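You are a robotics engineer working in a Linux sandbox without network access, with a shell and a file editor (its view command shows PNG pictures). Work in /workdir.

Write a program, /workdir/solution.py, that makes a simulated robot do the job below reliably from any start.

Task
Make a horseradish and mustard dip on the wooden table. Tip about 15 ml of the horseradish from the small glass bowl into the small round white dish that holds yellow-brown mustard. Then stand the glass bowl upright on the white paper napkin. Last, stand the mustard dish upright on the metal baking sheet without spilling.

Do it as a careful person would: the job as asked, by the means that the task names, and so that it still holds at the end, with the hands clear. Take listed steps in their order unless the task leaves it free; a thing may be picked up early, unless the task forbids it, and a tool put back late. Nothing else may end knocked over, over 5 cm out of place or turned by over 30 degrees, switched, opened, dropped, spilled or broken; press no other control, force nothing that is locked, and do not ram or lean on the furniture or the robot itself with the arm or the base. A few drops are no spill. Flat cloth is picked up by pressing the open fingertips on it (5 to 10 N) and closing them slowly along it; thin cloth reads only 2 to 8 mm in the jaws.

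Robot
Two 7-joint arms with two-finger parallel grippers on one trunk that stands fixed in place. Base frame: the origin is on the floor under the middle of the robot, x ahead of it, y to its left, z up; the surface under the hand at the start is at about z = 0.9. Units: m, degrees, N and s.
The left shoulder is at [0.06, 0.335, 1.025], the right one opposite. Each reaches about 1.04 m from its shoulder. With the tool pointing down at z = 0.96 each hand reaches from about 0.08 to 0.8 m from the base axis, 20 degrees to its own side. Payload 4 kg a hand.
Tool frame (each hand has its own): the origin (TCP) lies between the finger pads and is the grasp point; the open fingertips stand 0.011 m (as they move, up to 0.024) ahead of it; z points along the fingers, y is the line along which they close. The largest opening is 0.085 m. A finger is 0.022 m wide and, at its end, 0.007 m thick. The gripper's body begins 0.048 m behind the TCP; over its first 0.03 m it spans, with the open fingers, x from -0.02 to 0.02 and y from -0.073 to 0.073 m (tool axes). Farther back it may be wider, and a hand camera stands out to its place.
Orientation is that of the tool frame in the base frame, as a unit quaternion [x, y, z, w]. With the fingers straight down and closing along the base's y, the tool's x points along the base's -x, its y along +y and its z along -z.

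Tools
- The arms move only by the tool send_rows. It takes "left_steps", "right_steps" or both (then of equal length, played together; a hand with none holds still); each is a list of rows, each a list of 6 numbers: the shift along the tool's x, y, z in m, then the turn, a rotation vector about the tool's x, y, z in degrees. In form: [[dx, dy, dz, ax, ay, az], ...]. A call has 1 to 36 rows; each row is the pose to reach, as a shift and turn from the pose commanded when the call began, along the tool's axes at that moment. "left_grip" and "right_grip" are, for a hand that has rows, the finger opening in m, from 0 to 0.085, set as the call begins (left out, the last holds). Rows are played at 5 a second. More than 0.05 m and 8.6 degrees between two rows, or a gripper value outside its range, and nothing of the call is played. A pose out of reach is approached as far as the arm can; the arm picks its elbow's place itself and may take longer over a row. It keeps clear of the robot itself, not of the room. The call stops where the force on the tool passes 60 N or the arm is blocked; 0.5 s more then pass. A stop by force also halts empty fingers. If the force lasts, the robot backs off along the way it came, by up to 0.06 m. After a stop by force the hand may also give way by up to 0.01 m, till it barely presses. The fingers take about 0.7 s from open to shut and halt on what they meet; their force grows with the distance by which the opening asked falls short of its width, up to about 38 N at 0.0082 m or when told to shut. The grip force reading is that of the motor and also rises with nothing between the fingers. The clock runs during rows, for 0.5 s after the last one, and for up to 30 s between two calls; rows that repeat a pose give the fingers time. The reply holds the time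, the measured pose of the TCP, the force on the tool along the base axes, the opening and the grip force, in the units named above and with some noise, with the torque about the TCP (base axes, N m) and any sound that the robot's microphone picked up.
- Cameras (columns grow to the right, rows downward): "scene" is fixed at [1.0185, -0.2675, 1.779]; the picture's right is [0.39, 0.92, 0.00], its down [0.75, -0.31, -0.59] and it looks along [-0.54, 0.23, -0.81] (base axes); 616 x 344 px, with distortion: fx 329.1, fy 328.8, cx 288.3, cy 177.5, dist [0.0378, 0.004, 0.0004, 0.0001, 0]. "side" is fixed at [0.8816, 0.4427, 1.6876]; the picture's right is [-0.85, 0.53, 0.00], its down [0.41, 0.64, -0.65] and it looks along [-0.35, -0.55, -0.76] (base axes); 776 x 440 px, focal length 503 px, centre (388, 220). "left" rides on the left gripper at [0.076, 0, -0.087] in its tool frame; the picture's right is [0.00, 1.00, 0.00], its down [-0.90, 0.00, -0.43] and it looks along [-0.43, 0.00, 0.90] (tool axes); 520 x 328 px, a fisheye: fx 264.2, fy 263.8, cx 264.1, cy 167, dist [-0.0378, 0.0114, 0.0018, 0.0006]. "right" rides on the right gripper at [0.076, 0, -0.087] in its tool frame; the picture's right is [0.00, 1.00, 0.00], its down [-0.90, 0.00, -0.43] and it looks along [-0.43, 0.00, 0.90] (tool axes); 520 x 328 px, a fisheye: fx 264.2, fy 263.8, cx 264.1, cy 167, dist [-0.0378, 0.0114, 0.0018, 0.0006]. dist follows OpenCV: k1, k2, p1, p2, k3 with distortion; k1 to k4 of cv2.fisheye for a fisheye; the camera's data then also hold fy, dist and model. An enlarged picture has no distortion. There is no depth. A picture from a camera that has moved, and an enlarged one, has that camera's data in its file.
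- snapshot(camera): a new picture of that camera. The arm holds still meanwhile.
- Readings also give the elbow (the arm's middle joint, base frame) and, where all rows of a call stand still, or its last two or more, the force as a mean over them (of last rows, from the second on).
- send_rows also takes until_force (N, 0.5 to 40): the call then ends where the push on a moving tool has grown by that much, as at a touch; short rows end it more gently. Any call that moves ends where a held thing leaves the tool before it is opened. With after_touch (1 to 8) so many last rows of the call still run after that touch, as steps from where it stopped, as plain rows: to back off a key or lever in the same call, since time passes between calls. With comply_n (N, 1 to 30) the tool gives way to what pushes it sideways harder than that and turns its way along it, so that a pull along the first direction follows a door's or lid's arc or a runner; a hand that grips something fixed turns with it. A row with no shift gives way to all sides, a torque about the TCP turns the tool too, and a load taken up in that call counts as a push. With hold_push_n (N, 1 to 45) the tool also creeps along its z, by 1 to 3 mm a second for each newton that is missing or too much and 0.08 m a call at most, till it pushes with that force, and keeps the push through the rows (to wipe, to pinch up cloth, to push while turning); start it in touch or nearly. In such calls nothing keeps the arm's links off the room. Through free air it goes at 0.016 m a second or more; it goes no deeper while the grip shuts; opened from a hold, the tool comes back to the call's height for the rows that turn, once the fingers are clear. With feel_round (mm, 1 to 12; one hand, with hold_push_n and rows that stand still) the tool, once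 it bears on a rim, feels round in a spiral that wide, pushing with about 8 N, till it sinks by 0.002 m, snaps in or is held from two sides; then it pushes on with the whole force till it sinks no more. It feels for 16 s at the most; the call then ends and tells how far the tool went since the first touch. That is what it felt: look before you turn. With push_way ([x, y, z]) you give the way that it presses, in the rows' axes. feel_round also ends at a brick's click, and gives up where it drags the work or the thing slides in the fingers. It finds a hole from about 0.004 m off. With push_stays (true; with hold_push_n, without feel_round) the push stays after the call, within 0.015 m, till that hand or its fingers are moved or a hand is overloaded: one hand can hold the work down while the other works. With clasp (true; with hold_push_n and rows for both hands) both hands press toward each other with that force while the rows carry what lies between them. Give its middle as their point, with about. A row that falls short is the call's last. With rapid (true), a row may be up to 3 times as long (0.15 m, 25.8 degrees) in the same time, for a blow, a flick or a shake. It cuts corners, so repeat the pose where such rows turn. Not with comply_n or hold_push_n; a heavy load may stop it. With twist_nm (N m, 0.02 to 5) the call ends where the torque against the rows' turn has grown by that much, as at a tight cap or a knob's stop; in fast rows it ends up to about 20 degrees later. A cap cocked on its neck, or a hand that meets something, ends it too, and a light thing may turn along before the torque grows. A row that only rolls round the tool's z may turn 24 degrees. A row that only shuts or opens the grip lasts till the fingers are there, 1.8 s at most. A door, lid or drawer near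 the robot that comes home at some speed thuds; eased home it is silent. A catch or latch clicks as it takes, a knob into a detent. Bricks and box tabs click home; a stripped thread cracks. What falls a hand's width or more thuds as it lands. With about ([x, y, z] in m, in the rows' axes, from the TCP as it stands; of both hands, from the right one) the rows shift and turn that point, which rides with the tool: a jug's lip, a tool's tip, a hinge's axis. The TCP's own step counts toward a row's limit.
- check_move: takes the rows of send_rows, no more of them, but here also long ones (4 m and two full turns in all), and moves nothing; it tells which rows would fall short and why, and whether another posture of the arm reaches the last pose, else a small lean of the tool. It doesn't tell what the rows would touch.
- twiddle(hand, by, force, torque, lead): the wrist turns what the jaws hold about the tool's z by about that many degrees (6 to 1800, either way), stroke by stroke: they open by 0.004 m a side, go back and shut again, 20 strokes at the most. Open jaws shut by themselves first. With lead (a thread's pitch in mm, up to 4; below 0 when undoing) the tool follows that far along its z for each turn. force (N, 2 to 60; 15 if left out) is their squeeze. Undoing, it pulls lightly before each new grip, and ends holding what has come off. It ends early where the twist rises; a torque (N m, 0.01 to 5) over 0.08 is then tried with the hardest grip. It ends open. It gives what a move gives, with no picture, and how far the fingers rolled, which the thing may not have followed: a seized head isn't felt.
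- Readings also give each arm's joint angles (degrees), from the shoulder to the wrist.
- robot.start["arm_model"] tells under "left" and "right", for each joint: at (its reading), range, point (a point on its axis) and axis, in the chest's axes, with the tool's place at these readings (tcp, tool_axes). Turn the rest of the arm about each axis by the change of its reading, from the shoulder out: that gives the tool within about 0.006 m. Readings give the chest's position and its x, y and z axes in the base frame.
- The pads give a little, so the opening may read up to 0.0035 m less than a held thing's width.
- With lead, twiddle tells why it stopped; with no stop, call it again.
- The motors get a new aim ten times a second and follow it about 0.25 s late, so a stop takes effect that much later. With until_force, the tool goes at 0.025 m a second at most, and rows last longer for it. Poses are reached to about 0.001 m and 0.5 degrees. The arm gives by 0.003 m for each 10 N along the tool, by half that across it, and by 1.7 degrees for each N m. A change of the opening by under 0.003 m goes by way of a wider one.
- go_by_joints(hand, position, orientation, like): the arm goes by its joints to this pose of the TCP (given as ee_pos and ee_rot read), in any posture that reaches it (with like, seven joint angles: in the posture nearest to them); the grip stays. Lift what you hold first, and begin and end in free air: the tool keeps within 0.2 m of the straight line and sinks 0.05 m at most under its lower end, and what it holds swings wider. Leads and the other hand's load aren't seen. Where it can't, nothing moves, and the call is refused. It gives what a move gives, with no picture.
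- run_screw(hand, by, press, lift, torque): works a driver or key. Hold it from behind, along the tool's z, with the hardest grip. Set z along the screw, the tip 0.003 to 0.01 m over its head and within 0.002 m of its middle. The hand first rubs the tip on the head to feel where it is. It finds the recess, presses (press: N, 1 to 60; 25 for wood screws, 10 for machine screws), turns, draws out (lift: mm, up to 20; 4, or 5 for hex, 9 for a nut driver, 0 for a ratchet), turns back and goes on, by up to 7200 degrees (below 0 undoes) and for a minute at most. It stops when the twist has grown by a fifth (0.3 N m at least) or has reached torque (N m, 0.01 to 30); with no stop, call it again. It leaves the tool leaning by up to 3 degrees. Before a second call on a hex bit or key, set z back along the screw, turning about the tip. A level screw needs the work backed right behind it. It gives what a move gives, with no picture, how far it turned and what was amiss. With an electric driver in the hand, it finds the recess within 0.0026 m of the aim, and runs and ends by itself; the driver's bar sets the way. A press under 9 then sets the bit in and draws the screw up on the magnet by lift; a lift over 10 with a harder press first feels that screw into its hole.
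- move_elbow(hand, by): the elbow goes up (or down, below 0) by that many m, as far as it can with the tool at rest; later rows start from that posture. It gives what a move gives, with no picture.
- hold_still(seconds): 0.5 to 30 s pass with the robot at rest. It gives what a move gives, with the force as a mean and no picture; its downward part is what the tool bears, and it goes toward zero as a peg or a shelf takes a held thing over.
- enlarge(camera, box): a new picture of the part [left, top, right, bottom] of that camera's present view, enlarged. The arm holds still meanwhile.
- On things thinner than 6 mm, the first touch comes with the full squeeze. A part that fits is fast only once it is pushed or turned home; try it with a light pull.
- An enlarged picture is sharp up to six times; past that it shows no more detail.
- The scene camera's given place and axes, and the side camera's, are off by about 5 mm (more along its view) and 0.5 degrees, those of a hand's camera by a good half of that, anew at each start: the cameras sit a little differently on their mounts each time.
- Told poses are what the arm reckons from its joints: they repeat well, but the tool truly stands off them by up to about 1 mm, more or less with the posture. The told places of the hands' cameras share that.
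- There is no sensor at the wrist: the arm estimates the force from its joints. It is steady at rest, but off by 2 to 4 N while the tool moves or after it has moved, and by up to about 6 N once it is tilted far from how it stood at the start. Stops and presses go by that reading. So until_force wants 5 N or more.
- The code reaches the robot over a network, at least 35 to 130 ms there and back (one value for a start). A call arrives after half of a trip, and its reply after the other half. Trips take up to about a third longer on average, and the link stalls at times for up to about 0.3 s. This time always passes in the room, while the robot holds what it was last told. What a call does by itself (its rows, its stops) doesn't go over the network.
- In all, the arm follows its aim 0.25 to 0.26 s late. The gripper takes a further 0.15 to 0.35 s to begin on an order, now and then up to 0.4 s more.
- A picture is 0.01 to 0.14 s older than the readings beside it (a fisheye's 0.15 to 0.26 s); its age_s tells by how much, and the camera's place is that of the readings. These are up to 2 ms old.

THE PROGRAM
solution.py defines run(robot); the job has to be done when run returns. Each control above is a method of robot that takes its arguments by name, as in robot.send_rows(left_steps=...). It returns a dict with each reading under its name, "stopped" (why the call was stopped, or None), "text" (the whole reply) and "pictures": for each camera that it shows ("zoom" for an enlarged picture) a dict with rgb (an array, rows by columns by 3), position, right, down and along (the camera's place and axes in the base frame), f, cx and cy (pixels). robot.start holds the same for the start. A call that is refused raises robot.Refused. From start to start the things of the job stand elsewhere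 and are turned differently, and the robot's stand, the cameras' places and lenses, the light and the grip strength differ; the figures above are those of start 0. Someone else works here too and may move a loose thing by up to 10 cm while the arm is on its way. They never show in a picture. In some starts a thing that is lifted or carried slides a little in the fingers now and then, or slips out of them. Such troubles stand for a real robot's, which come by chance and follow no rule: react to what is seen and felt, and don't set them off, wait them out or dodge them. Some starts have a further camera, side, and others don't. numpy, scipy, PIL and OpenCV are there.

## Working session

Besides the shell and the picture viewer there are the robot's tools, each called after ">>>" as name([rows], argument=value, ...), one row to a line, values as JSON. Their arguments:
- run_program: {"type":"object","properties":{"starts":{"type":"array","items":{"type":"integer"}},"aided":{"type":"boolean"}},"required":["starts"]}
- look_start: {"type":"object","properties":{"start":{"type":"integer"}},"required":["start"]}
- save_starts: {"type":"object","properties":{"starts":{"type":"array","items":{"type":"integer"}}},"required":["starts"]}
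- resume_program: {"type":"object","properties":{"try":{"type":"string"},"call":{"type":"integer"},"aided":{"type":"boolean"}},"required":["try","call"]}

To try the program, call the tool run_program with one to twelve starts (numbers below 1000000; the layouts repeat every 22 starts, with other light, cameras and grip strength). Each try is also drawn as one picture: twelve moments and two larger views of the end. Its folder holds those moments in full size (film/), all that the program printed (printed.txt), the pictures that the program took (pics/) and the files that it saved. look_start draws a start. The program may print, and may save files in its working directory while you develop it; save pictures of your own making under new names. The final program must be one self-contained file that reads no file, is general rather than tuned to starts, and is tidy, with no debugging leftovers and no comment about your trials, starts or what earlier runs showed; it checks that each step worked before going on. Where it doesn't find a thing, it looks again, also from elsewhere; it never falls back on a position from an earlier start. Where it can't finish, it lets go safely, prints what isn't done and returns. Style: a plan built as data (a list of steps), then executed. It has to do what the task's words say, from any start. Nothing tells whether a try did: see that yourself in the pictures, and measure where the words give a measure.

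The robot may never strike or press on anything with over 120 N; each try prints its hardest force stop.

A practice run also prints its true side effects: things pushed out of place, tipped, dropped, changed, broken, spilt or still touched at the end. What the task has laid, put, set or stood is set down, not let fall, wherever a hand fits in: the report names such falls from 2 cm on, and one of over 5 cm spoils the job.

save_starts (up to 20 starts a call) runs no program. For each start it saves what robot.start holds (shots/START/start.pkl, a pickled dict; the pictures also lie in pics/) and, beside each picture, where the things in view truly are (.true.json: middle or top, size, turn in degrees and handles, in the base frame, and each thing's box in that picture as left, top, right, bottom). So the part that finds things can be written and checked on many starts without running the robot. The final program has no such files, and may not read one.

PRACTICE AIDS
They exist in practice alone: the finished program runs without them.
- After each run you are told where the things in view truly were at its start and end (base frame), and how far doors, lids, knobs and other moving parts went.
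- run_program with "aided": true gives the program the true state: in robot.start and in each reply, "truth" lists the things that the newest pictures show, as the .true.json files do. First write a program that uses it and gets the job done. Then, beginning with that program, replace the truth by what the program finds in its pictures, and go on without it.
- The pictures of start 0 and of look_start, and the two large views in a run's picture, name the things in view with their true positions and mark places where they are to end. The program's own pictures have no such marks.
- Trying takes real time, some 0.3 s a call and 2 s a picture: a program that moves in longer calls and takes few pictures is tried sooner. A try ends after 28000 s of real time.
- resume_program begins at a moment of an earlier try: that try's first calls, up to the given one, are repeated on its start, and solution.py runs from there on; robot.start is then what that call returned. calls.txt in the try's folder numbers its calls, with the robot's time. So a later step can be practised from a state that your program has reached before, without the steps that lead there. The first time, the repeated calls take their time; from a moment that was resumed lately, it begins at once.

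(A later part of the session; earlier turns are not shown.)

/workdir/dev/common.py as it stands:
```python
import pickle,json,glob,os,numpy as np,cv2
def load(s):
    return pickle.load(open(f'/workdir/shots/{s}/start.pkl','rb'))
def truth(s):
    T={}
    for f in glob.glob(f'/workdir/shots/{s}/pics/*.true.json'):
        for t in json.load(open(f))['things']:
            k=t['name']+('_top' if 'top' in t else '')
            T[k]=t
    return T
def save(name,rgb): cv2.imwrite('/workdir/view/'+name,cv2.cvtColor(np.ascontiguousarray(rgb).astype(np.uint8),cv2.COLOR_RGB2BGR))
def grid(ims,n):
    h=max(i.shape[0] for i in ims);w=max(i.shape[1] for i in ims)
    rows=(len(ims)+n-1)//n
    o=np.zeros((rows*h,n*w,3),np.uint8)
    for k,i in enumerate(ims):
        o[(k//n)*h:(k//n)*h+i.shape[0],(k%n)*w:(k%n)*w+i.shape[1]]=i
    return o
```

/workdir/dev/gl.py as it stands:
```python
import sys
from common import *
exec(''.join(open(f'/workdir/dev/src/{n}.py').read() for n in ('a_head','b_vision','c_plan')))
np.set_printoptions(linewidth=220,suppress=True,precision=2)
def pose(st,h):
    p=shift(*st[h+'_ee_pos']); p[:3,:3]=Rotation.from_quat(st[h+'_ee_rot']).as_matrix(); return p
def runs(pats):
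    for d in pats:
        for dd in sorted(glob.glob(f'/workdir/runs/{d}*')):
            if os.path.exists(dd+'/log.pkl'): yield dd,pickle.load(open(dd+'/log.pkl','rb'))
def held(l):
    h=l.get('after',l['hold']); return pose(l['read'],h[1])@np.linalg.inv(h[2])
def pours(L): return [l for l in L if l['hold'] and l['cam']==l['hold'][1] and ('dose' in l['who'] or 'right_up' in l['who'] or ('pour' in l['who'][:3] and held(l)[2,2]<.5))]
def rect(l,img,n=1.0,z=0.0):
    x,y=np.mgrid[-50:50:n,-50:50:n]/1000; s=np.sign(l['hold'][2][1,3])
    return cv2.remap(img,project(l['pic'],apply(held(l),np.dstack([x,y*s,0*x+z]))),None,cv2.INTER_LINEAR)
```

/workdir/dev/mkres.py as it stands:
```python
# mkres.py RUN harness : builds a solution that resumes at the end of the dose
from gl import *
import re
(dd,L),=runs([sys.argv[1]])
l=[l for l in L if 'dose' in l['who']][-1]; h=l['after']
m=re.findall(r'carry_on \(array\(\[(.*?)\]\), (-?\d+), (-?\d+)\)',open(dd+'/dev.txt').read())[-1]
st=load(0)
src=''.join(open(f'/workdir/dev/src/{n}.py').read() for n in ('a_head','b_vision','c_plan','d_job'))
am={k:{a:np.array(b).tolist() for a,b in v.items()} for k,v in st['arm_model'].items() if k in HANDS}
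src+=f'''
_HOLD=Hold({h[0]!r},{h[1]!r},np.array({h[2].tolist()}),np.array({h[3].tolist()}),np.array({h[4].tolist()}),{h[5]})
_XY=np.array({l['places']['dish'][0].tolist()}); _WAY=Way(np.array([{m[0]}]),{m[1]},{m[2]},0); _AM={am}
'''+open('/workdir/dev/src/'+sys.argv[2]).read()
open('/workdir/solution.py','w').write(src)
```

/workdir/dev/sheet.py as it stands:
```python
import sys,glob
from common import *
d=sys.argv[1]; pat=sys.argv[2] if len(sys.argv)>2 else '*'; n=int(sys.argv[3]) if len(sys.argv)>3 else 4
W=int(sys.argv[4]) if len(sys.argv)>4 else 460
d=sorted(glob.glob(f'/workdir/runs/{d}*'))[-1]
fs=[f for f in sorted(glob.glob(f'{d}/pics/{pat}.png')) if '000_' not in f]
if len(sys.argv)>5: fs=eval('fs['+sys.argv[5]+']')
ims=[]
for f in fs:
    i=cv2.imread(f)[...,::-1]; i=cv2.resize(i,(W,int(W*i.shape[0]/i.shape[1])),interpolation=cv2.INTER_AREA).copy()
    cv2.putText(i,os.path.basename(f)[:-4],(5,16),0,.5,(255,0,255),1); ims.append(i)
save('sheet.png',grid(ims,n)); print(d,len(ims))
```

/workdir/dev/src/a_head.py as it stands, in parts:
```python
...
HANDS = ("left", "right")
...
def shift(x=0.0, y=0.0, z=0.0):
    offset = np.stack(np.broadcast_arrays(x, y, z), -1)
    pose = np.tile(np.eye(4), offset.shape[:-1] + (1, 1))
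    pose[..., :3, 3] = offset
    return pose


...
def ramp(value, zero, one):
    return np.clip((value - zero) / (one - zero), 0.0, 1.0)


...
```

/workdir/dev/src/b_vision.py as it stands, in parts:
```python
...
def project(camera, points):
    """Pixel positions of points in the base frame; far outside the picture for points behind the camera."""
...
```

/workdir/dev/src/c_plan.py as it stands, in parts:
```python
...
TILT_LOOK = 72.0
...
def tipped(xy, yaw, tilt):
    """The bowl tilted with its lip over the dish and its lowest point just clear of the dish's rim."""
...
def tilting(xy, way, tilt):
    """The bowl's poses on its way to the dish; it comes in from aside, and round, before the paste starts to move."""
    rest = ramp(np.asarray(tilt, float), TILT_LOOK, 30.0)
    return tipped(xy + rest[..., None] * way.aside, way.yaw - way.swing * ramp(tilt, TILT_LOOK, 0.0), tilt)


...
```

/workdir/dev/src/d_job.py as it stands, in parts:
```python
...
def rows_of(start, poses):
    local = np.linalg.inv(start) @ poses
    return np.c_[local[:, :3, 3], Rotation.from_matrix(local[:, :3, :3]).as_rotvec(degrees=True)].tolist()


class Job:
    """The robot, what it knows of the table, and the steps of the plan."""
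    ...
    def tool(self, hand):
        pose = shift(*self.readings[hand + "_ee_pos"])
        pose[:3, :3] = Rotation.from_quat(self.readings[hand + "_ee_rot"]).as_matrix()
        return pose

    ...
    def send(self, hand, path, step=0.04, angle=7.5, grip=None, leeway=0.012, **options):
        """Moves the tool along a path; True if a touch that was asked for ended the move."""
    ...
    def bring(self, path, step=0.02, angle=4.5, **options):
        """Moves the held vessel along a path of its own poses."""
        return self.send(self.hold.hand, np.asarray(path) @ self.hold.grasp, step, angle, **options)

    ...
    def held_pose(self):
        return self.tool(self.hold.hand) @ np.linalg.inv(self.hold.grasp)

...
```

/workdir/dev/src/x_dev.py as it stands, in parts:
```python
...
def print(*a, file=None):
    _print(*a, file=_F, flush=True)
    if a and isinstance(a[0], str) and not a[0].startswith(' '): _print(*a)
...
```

View /workdir/view/sheet.png

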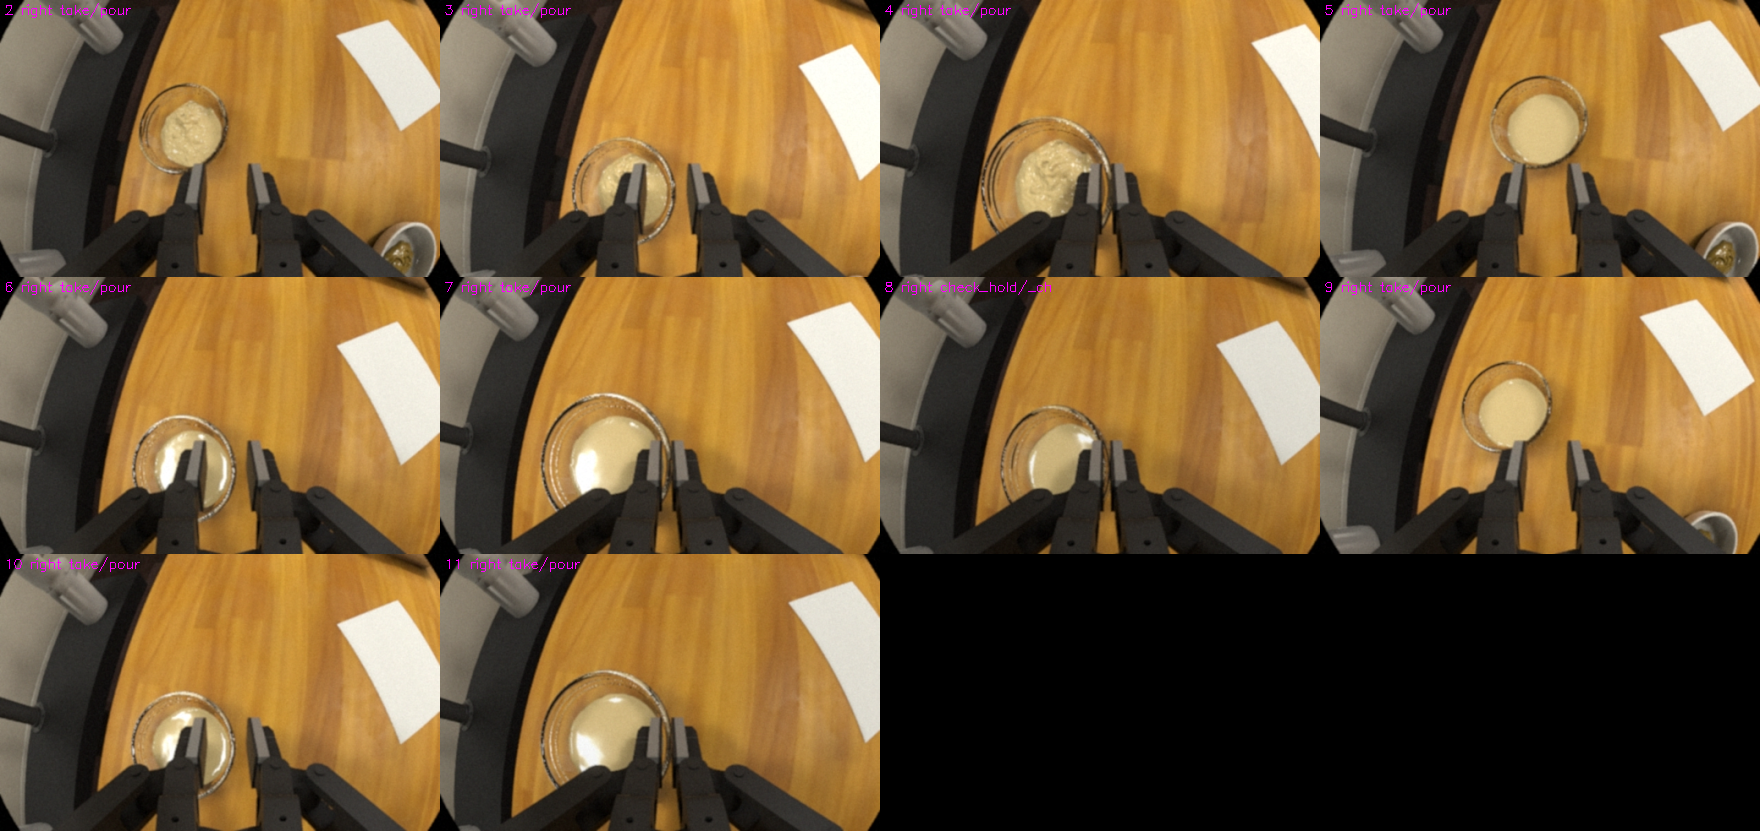

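```bash
cd /workdir/dev; cat > src/x_drip.py <<'EOF'
def run(robot):
    job = Job.__new__(Job); job.robot = robot; job.readings = robot.start; job.hold = _HOLD; xy, way = _XY, _WAY
    other, = set(HANDS) - {_HOLD.hand}
    tilt = np.degrees(np.arccos(job.held_pose()[2, 2])); print(tilt, other)
    aim = np.r_[xy + [0.015, 0], .965]
    for off in ([-.05, -.24, .08], [-.10, -.22, .10], [-.12, -.22, .14], [-.16, -.2, .14], [-.2, -.2, .18]):
        eye = aim + off; a = (aim - eye) / np.linalg.norm(aim - eye)
        right = np.cross(a, [0, 0, 1]); right /= np.linalg.norm(right); down = np.cross(a, right)
        R = np.c_[right, down, a] @ np.array([[0, 1, 0], [-.9028, 0, -.43], [-.43, 0, .9028]]); R = Rotation.from_matrix(R).as_matrix()
        p = eye - R @ [.076, 0, -.087]; print(p, R[:, 2])
        try:
            job.readings = robot.go_by_joints(hand=other, position=(p + [0, -.03, .12]).tolist(), orientation=Rotation.from_matrix(R).as_quat().tolist())
        except robot.Refused as e:
            print(e); continue
        T = shift(*p); T[:3, :3] = R; hold, job.hold = job.hold, None; job.send(other, [T], leeway=1); job.hold = hold
        break
    def shot():
        pic = robot.snapshot(camera=other)['pictures'][other] if not hasattr(shot, 'box') else None
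        if pic:
            u, v = project(pic, aim); shot.box = [int(u - 70), int(v - 52), int(u + 70), int(v + 52)]
        robot.enlarge(camera=other, box=shot.box)
    shot()
    job.bring(tilting(xy, way, np.linspace(tilt, TILT_LOOK, 6)), angle=7); shot()
    for t in (72, 60, 50, 40, 30, 15, 0):
        job.bring([tipped(xy, way.yaw - way.swing * ramp(t, 72, 0), t)], leeway=1); shot()
        print(t, job.readings['time_s'], job.held_pose()[:3, 3], np.degrees(np.arccos(job.held_pose()[2, 2])))
        job.readings = robot.hold_still(seconds=3); shot()
EOF
python mkres.py 020_start34 x_drip.py; sed -n '96,112p' ../runs/020_start34/calls.txt
```

```text
96 115.2 s snapshot
97 116.5 s send_rows
98 116.6 s snapshot
99 117.9 s send_rows
100 118.1 s snapshot
101 120.2 s send_rows
102 122.8 s hold_still
103 123.0 s snapshot
104 128.5 s send_rows
105 128.6 s snapshot
106 128.9 s check_move
107 131.3 s send_rows
108 131.4 s snapshot
109 132.3 s snapshot
110 132.5 s snapshot
111 135.8 s send_rows
112 139.1 s send_rows
```

>>> resume_program(try="020_start34", call=100, aided=true)

```text
start 34: the program ran to its end; ended at 162 s after 35 calls; force stops 0; side effects: horseradish bowl tipped; horseradish bowl is still touched; picture: runs/022_start34/film.png
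truly, at the start (base frame, m): small glass bowl middle [0.577, -0.1, 0.923], turned 168.0 degrees; mustard dish middle [0.764, -0.013, 0.915], turned 172.0 degrees; paper napkin middle [0.708, 0.168, 0.901], its own corners [[0.619, 0.2, 0.9], [0.7, 0.074, 0.9], [0.7, 0.074, 0.901], [0.619, 0.2, 0.901]], 54% lying open; baking sheet top [0.605, -0.332, 0.904], turned 1.0 degrees; baking sheet middle [0.605, -0.332, 0.909], turned 1.0 degrees; teaspoon middle [0.612, -0.367, 0.911], turned -89.0 degrees
truly, at the end (base frame, m): small glass bowl middle [0.794, 0.008, 0.976], turned 94.0 degrees; mustard dish middle [0.764, -0.013, 0.915], turned 172.0 degrees; paper napkin middle [0.708, 0.168, 0.901], its own corners [[0.619, 0.2, 0.9], [0.7, 0.074, 0.9], [0.7, 0.074, 0.901], [0.619, 0.2, 0.901]], 54% lying open; baking sheet top [0.606, -0.332, 0.904], turned 1.0 degrees; spoon middle [0.721, -0.281, 0.955], turned -88.0 degrees; baking sheet middle [0.606, -0.332, 0.909], turned 1.0 degrees; teaspoon middle [0.612, -0.367, 0.911], turned -89.0 degrees; mayonnaise ramekin middle [1.015, -0.221, 0.928], turned -90.0 degrees; rectangular dish middle [0.773, 0.452, 0.934], turned -90.0 degrees; zucchini stick middle [1.119, 0.26, 0.919], turned -110.0 degrees
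104.80655526257932 right
[ 0.74929263 -0.15894316  0.98083046] [0.20225767 0.97083682 0.12871562]
it found no way there; nothing moved
[ 0.71729248 -0.15028158  0.99363892] [0.41324023 0.90912852 0.05213301]
72 128.2 [ 0.78388692 -0.00935206  0.98799571] 72.01139817625535
60 133.4 [ 0.78504843 -0.00704602  0.98738859] 68.25371567928097
50 138.4 [ 0.78441388 -0.00516782  0.98752132] 67.69426996818316
40 143.4 [ 0.78230753 -0.00454636  0.98640787] 67.01026711992725
30 148.4 [ 0.7802148  -0.0023122   0.98640498] 66.27742350019695
15 153.3 [ 7.79176665e-01 -7.36882854e-04  9.86423500e-01] 65.44033731183508
0 158.3 [7.77246102e-01 5.74721119e-04 9.85574234e-01] 64.19500164386879
```

```bash
cd /workdir/dev; python sheet.py 022_start34 '*zoom*' 4 440
```

```text
/workdir/runs/022_start34 16
```

View /workdir/view/sheet.png

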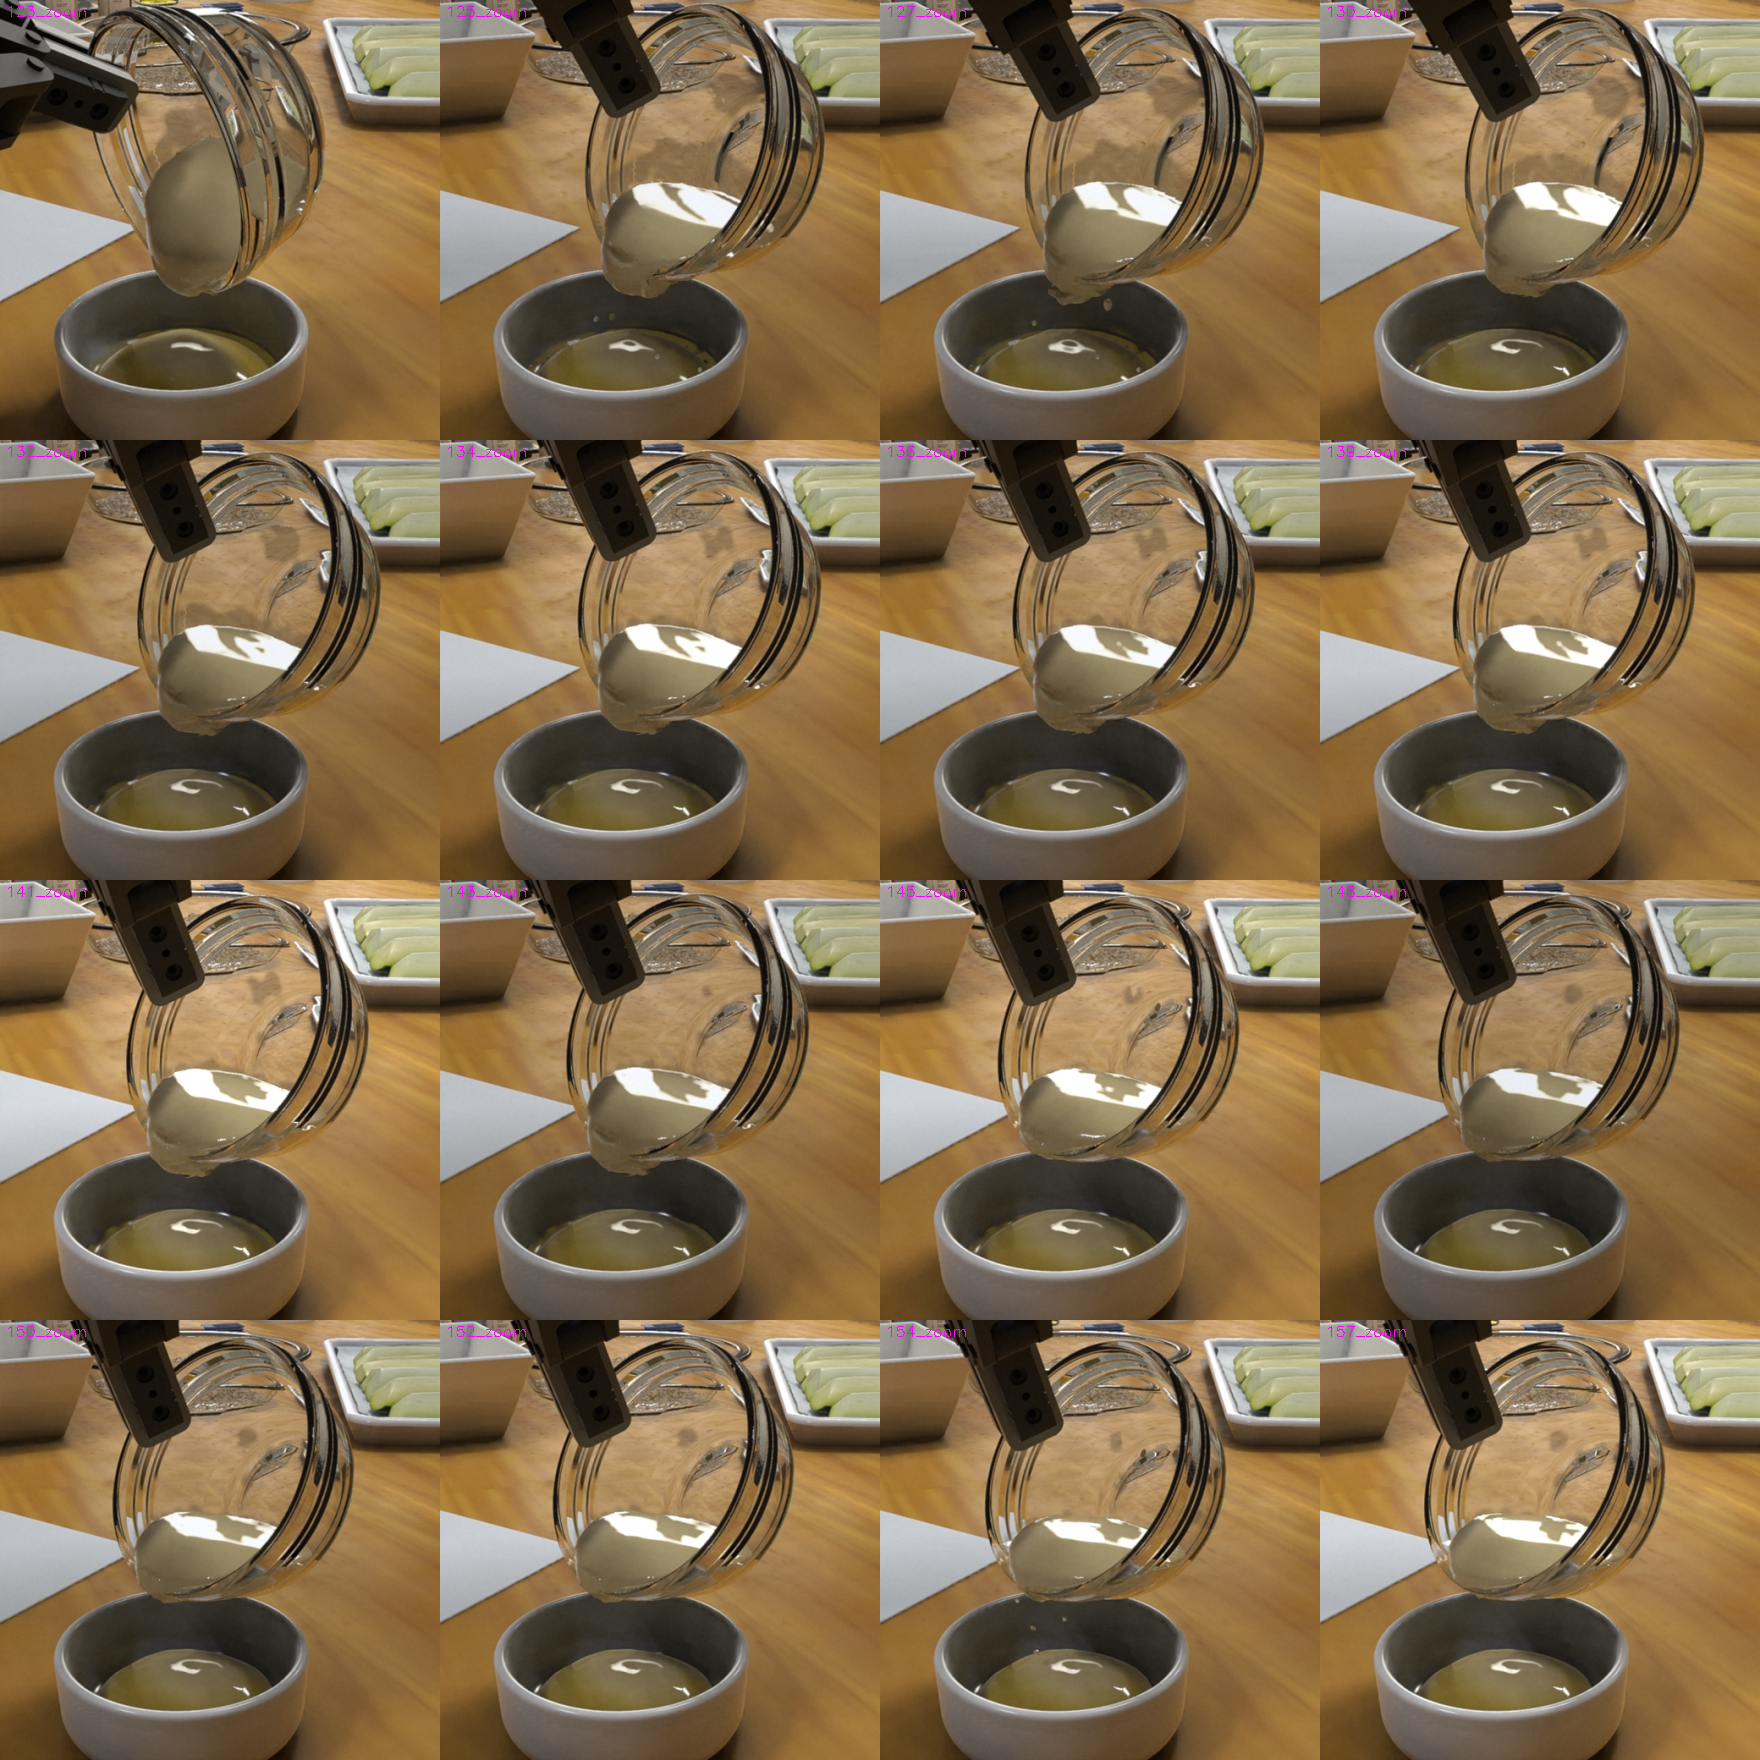

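```bash
cd /workdir/dev; cat > src/x_drip.py <<'EOF'
def setup(robot):
    job = Job.__new__(Job); job.robot = robot; job.readings = robot.start; job.hold = _HOLD
    return job, _XY, _WAY
def watcher(job, xy):
    robot = job.robot
    other, = set(HANDS) - {_HOLD.hand}
    aim = np.r_[xy + [0.015, 0], .955]
    for off in ([-.10, -.22, .10], [-.12, -.22, .14], [-.16, -.2, .14], [-.2, -.2, .18]):
        eye = aim + np.array(off) * [1, 1 if other == 'right' else -1, 1]; a = (aim - eye) / np.linalg.norm(aim - eye)
        right = np.cross(a, [0, 0, 1]); right /= np.linalg.norm(right); down = np.cross(a, right)
        R = np.c_[right, down, a] @ np.array([[0, 1, 0], [-.9028, 0, -.43], [-.43, 0, .9028]]); R = Rotation.from_matrix(R).as_matrix()
        p = eye - R @ [.076, 0, -.087]
        try:
            job.readings = robot.go_by_joints(hand=other, position=(p + [0, -.03, .12]).tolist(), orientation=Rotation.from_matrix(R).as_quat().tolist())
        except robot.Refused as e:
            print(e); continue
        T = shift(*p); T[:3, :3] = R; hold, job.hold = job.hold, None; job.send(other, [T], leeway=1); job.hold = hold
        break
    pic = robot.snapshot(camera=other)['pictures'][other]
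    u, v = project(pic, aim); box = [int(u - 50), int(v - 50), int(u + 50), int(v + 50)]
    def shot():
        robot.enlarge(camera=other, box=box)
        print(job.readings['time_s'], job.held_pose()[:3, 3].round(3), round(np.degrees(np.arccos(job.held_pose()[2, 2])), 1))
    return shot
EOF
cp src/x_drip.py src/x_d1.py; cat >> src/x_d1.py <<'EOF'
def run(robot):
    job, xy, way = setup(robot)
    tilt = np.degrees(np.arccos(job.held_pose()[2, 2]))
    job.bring(tilting(xy, way, np.linspace(tilt, TILT_LOOK, 6)), angle=7)
    inward = way.aside / np.linalg.norm(way.aside)
    job.bring([tipped(xy + 0.012 * inward, way.yaw, 58)], leeway=1)
    shot = watcher(job, xy); shot()
    for i in range(7):
        job.readings = robot.hold_still(seconds=3); shot()
    for t in (50, 40, 30, 20, 10, 0):
        job.bring([tilting(xy, way, t)], leeway=1); robot.snapshot(camera='left')
EOF
python mkres.py 020_start34 x_d1.py
```

```text
(no output)
```

>>> resume_program(try="020_start34", call=100, aided=true)

```text
start 34: the program ran to its end; ended at 166 s after 32 calls; force stops 0; side effects: horseradish bowl is still touched; picture: runs/023_start34/film.png
truly, at the start (base frame, m): small glass bowl middle [0.577, -0.1, 0.923], turned 168.0 degrees; mustard dish middle [0.764, -0.013, 0.915], turned 172.0 degrees; paper napkin middle [0.708, 0.168, 0.901], its own corners [[0.619, 0.2, 0.9], [0.7, 0.074, 0.9], [0.7, 0.074, 0.901], [0.619, 0.2, 0.901]], 54% lying open; baking sheet top [0.605, -0.332, 0.904], turned 1.0 degrees; baking sheet middle [0.605, -0.332, 0.909], turned 1.0 degrees; teaspoon middle [0.612, -0.367, 0.911], turned -89.0 degrees
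truly, at the end (base frame, m): small glass bowl middle [0.564, 0.143, 0.969], turned 133.0 degrees; mustard dish middle [0.764, -0.013, 0.915], turned 172.0 degrees; paper napkin middle [0.708, 0.168, 0.901], its own corners [[0.619, 0.2, 0.9], [0.7, 0.074, 0.9], [0.7, 0.074, 0.901], [0.619, 0.2, 0.901]], 54% lying open; baking sheet top [0.606, -0.332, 0.904], turned 1.0 degrees; spoon middle [0.721, -0.281, 0.955], turned -88.0 degrees; baking sheet middle [0.606, -0.332, 0.909], turned 1.0 degrees; teaspoon middle [0.612, -0.367, 0.911], turned -89.0 degrees; mayonnaise ramekin middle [1.015, -0.221, 0.928], turned -90.0 degrees; rectangular dish middle [0.773, 0.452, 0.934], turned -90.0 degrees
128.0 [ 0.783 -0.006  0.989] 67.1
131.9 [ 0.783 -0.006  0.989] 67.1
135.7 [ 0.783 -0.006  0.989] 67.1
139.4 [ 0.783 -0.006  0.989] 67.1
143.2 [ 0.783 -0.006  0.989] 67.1
147.0 [ 0.783 -0.006  0.989] 67.1
150.7 [ 0.783 -0.006  0.989] 67.1
154.5 [ 0.783 -0.006  0.989] 67.1
```

```bash
cd /workdir/dev; python sheet.py 023_start34 '*zoom*' 4 400
```

```text
/workdir/runs/023_start34 8
```

View /workdir/view/sheet.png

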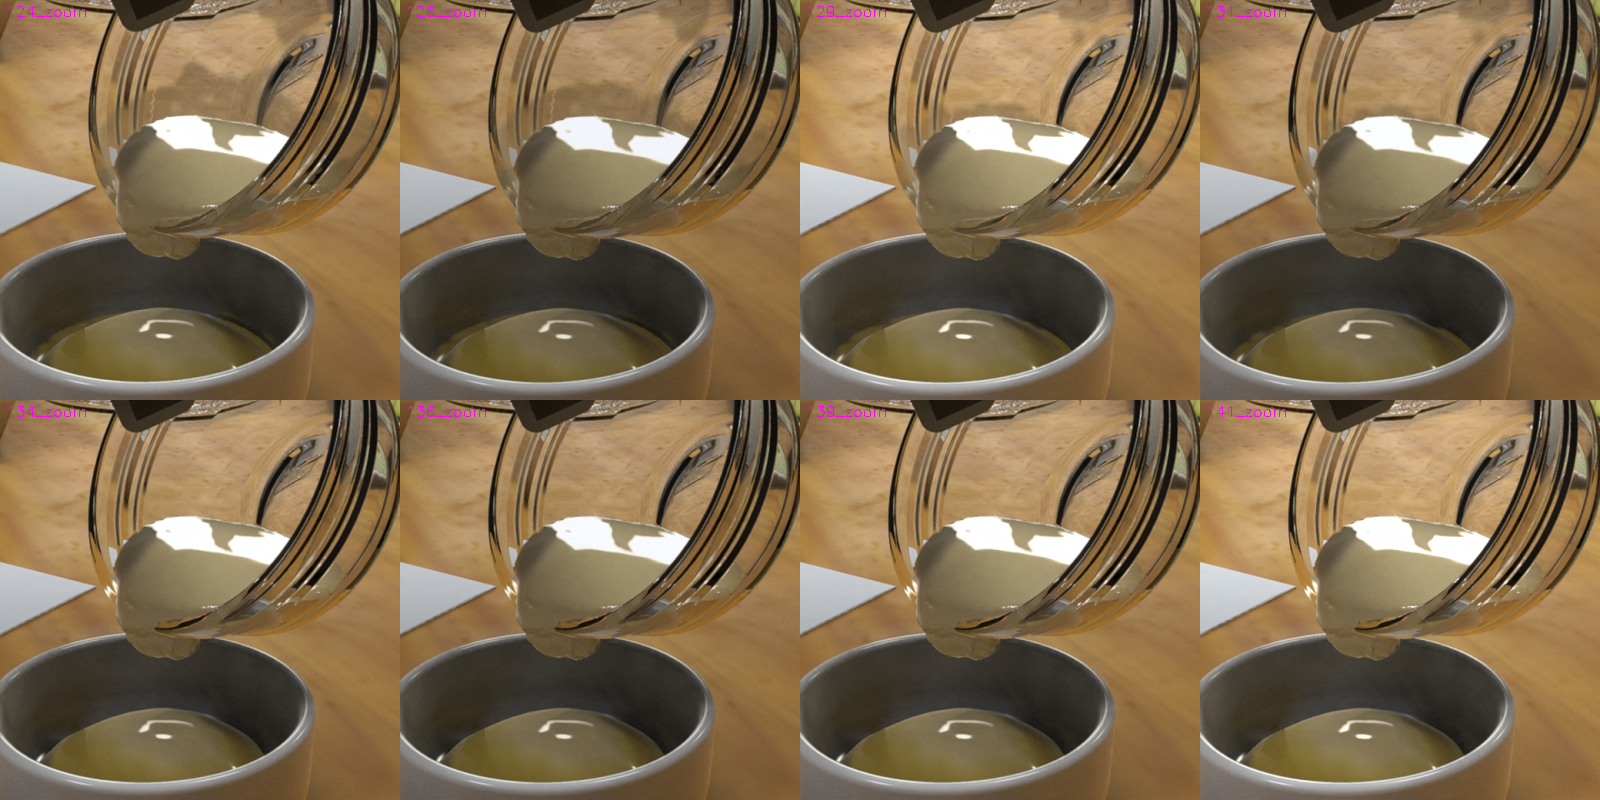

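```bash
cd /workdir/dev; python sheet.py 023_start34 '1[4-6]*left*' 3 520; cp src/x_drip.py src/x_d1.py; cat >> src/x_d1.py <<'EOF'
def run(robot):
    job, xy, way = setup(robot)
    tilt = np.degrees(np.arccos(job.held_pose()[2, 2]))
    job.bring(tilting(xy, way, np.linspace(tilt, TILT_LOOK, 6)), angle=7)
    inward = way.aside / np.linalg.norm(way.aside)
    job.bring([tipped(xy + 0.012 * inward, way.yaw, 58)], leeway=1)
    shot = watcher(job, xy); shot()
    for amp in (0.005, 0.005, 0.01, 0.01, 0.02, 0.02, 0.03):
        T = job.tool('left'); rows = rows_of(T, np.array([shift(z=amp) @ T, T, shift(z=amp) @ T, T, T]))
        job.readings = robot.send_rows(left_steps=rows); shot()
EOF
python mkres.py 020_start34 x_d1.py
```

```text
/workdir/runs/023_start34 6
```

View /workdir/view/sheet.png

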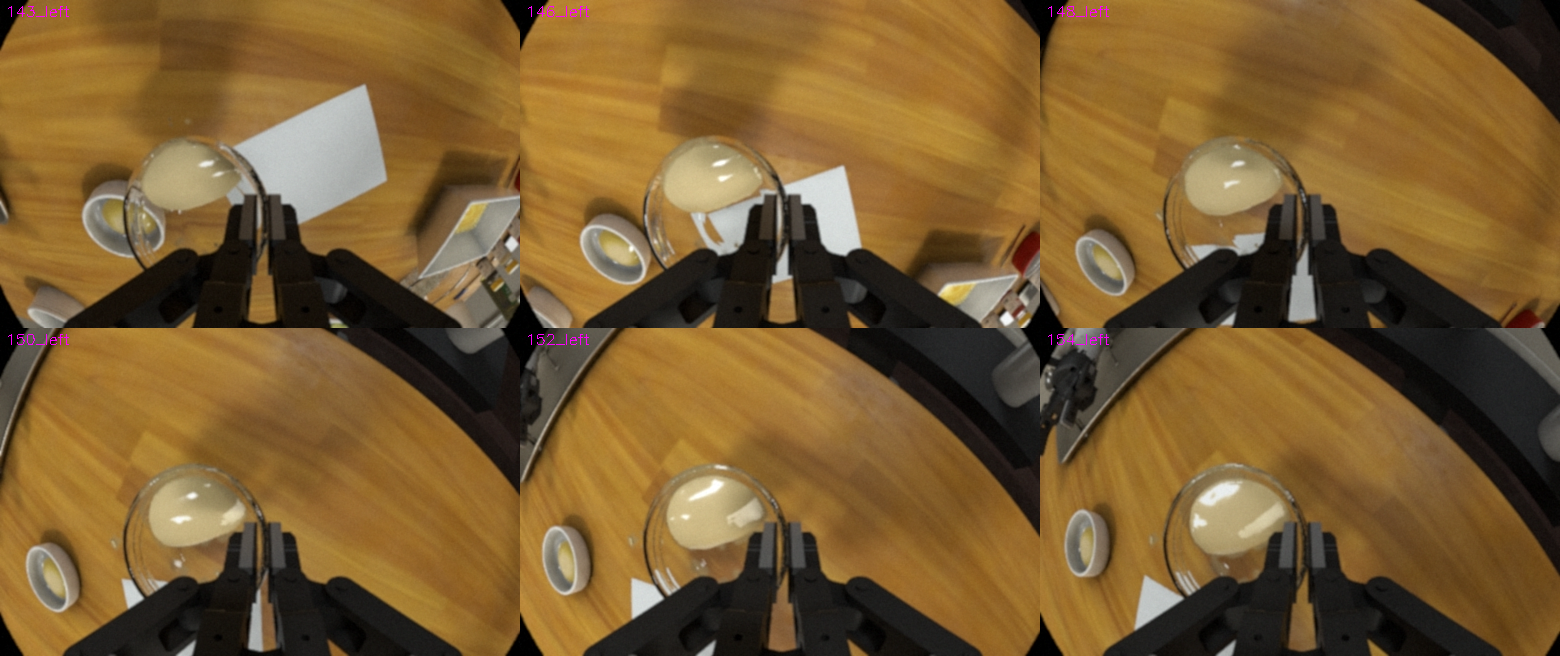

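>>> resume_program(try="020_start34", call=100, aided=true)

```text
start 34: the program ran to its end; ended at 140 s after 20 calls; force stops 0; side effects: horseradish bowl tipped; horseradish bowl is still touched; picture: runs/024_start34/film.png
truly, at the start (base frame, m): small glass bowl middle [0.577, -0.1, 0.923], turned 168.0 degrees; mustard dish middle [0.764, -0.013, 0.915], turned 172.0 degrees; paper napkin middle [0.708, 0.168, 0.901], its own corners [[0.619, 0.2, 0.9], [0.7, 0.074, 0.9], [0.7, 0.074, 0.901], [0.619, 0.2, 0.901]], 54% lying open; baking sheet top [0.605, -0.332, 0.904], turned 1.0 degrees; baking sheet middle [0.605, -0.332, 0.909], turned 1.0 degrees; teaspoon middle [0.612, -0.367, 0.911], turned -89.0 degrees
truly, at the end (base frame, m): small glass bowl middle [0.797, 0.003, 1.006], turned 86.0 degrees; mustard dish middle [0.764, -0.013, 0.915], turned 172.0 degrees; paper napkin middle [0.708, 0.168, 0.901], its own corners [[0.619, 0.2, 0.9], [0.7, 0.074, 0.9], [0.7, 0.074, 0.901], [0.619, 0.2, 0.901]], 54% lying open; baking sheet top [0.606, -0.332, 0.904], turned 1.0 degrees; spoon middle [0.721, -0.281, 0.955], turned -88.0 degrees; baking sheet middle [0.606, -0.332, 0.909], turned 1.0 degrees; teaspoon middle [0.612, -0.367, 0.911], turned -89.0 degrees; mayonnaise ramekin middle [1.015, -0.221, 0.928], turned -90.0 degrees; zucchini stick middle [1.119, 0.26, 0.919], turned -110.0 degrees; rectangular dish middle [0.773, 0.452, 0.934], turned -90.0 degrees
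127.7 [ 0.783 -0.006  0.988] 66.7
129.7 [ 0.783 -0.006  0.988] 66.8
131.5 [ 0.783 -0.006  0.989] 66.8
133.2 [ 0.782 -0.007  0.988] 67.0
136.0 [ 0.784 -0.006  0.989] 67.0
137.2 [ 0.782 -0.006  0.998] 67.1
138.4 [ 0.781 -0.005  1.008] 67.4
139.8 [ 0.779 -0.003  1.017] 67.8
```

```bash
cd /workdir/dev; python sheet.py 024_start34 '*zoom*' 4 400
```

```text
/workdir/runs/024_start34 8
```

View /workdir/view/sheet.png

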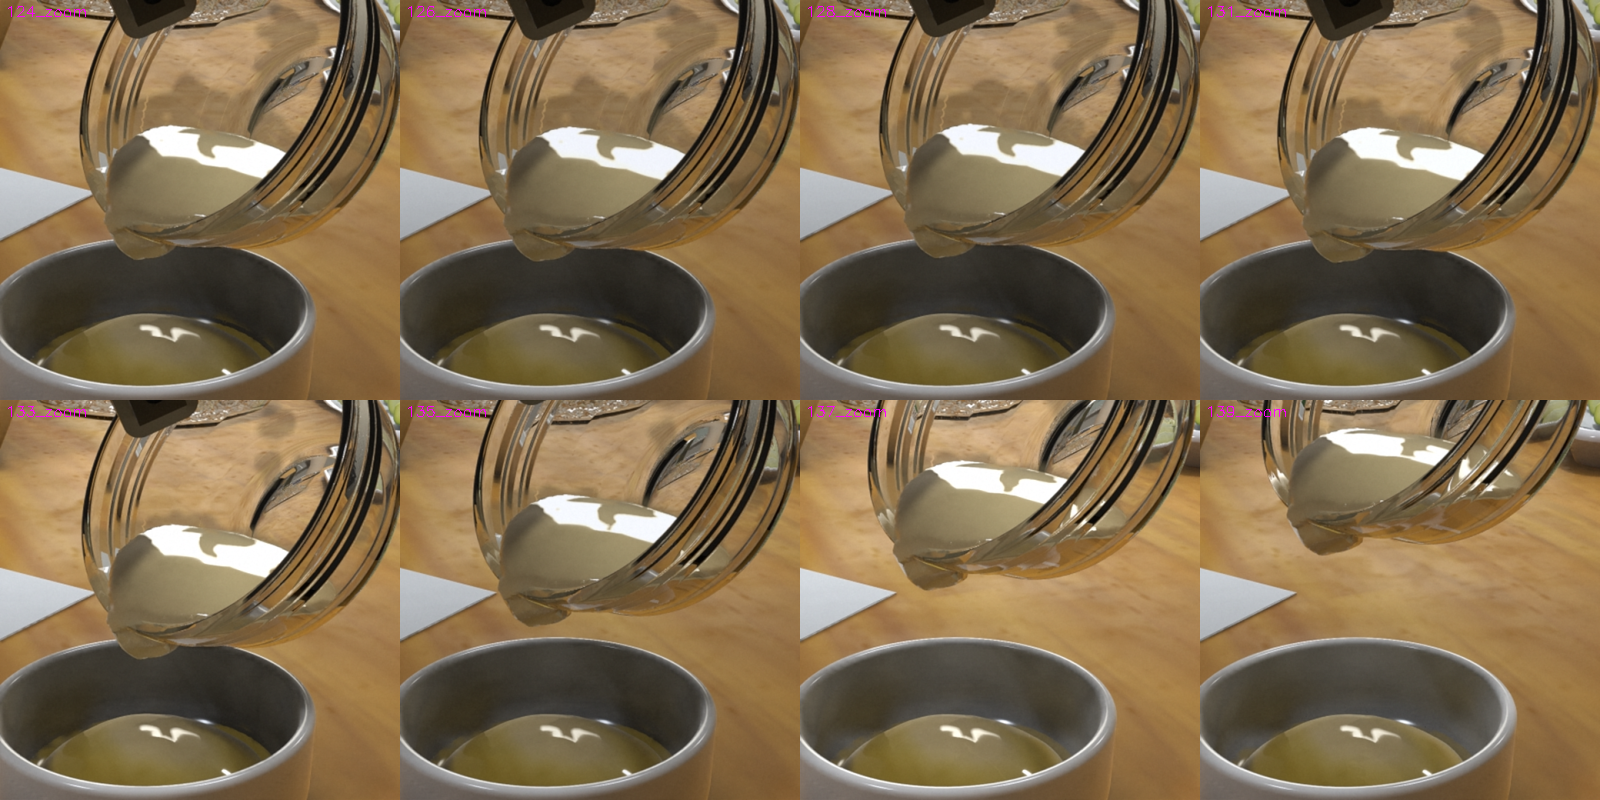

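```bash
cd /workdir/dev; cat common.py; cat tp2.py; cat lay.py; cat tv.py
```

```text
import pickle,json,glob,os,numpy as np,cv2
def load(s):
    return pickle.load(open(f'/workdir/shots/{s}/start.pkl','rb'))
def truth(s):
    T={}
    for f in glob.glob(f'/workdir/shots/{s}/pics/*.true.json'):
        for t in json.load(open(f))['things']:
            k=t['name']+('_top' if 'top' in t else '')
            T[k]=t
    return T
def save(name,rgb): cv2.imwrite('/workdir/view/'+name,cv2.cvtColor(np.ascontiguousarray(rgb).astype(np.uint8),cv2.COLOR_RGB2BGR))
def grid(ims,n):
    h=max(i.shape[0] for i in ims);w=max(i.shape[1] for i in ims)
    rows=(len(ims)+n-1)//n
    o=np.zeros((rows*h,n*w,3),np.uint8)
    for k,i in enumerate(ims):
        o[(k//n)*h:(k//n)*h+i.shape[0],(k%n)*w:(k%n)*w+i.shape[1]]=i
    return o
import sys,time
from common import *
exec(''.join(open(f'src/{n}.py').read() for n in ('a_head','b_vision','c_plan')))
np.set_printoptions(linewidth=200,suppress=True,precision=2)
def pose(st,h):
    p=shift(*st[h+'_ee_pos']); p[:3,:3]=Rotation.from_quat(st[h+'_ee_rot']).as_matrix(); return p
st=load(0); T=truth(0); B=np.array(T['small glass bowl']['centre'][:2]); D=np.array(T['mustard dish']['centre'][:2])
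g=Ground(np.zeros(GRID.shape[:2])); h='left'; arm=Arm(st,h); q=np.radians([st[h+'_joint angles']])
for skew in (0,25):
    G=pinch(VESSELS['bowl'],-1,40,skew); tool=pose(st,h); spin=215+heading(G)
    closed=standing(VESSELS['bowl'],B,heading(tool)+spin-heading(G))@G; lifted=shift(z=CARRY)@closed
    m=Move(h,G,np.r_[travel(tool,backed_off(closed),spin),[lifted,closed,lifted]])
    m2=list(pour_leg(D,g)(m))[9]
    tr,P,miss=arm.follow(q,np.r_[m.path,m2.path][None])
    print(skew,heading(G)); print(np.c_[np.degrees(tr[0]).round(),miss[0]*1000,P[0,:,3,2],np.linalg.norm(P[0,:,3:,:2],axis=-1).min(-1)][[0,8,17,19,26,33,34,35,36,37,38,39,40,41,42,43,44]])
from common import *
for s in range(22):
    T=truth(s); st=load(s)
    f=lambda n:np.round(T[n]['centre'][:2],3) if n in T else None
    print(s,'B',f('small glass bowl'),'D',f('mustard dish'),'N',f('paper napkin'),T['paper napkin'].get('yaw'),'S',f('baking sheet'),'L',np.round(st['left_ee_pos'],2),'R',np.round(st['right_ee_pos'],2),'cam',np.round(st['pictures']['scene']['position'],2))
print(truth(0))
import sys,time,functools
from common import *
cv2.setNumThreads(1)
exec(open('src/a_head.py').read()+open('src/b_vision.py').read())
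for k,f in list(SCORERS.items()): SCORERS[k]=functools.lru_cache(8)(lambda v,f=f:list(f(v)))
NM={'bowl':'small glass bowl','dish':'mustard dish','napkin':'paper napkin','sheet':'baking sheet'}
S=list(range(40))+list(range(100,120))
for n in sys.argv[1].split(','):
  good=[];bad=[]
  for s in S:
        st=load(s);T=truth(s)
        V={c:View(p) for c,p in st['pictures'].items()}
        if NM[n] not in T: continue
        tp=np.array(T[NM[n]]['centre'][:2]); o=[]; flag=False
        for c in ('scene','side','left','right'):
            if c not in V: continue
            near=np.linalg.norm(GRID-tp,axis=-1)<(0.05 if n!='sheet' else 0.2)
            a=spot([V[c]],n,REACHABLE&near); b=spot([V[c]],n,REACHABLE&~near)
            good.append(a.score);bad.append(b.score); flag|=b.score>0.45
            o.append('%s %.2f e%3.0f |%.2f'%(c[:2],a.score,min(999,1000*np.linalg.norm(a.xy-tp)),b.score)+(str(b.xy.round(2)) if b.score>0.35 else ''))
        f=spot([V[c] for c in ('scene','left','right')],n); e=1000*np.linalg.norm(f.xy-tp)
        if flag or e>15 or f.score<0.6: print(s,n,'FUSED %.2f e%.0f  '%(f.score,e),'   '.join(o),flush=True)
  print(n,'good',np.percentile(good,[10,25,50,75]).round(2),'bad',np.percentile(bad,[50,90,99,100]).round(2),flush=True)
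```

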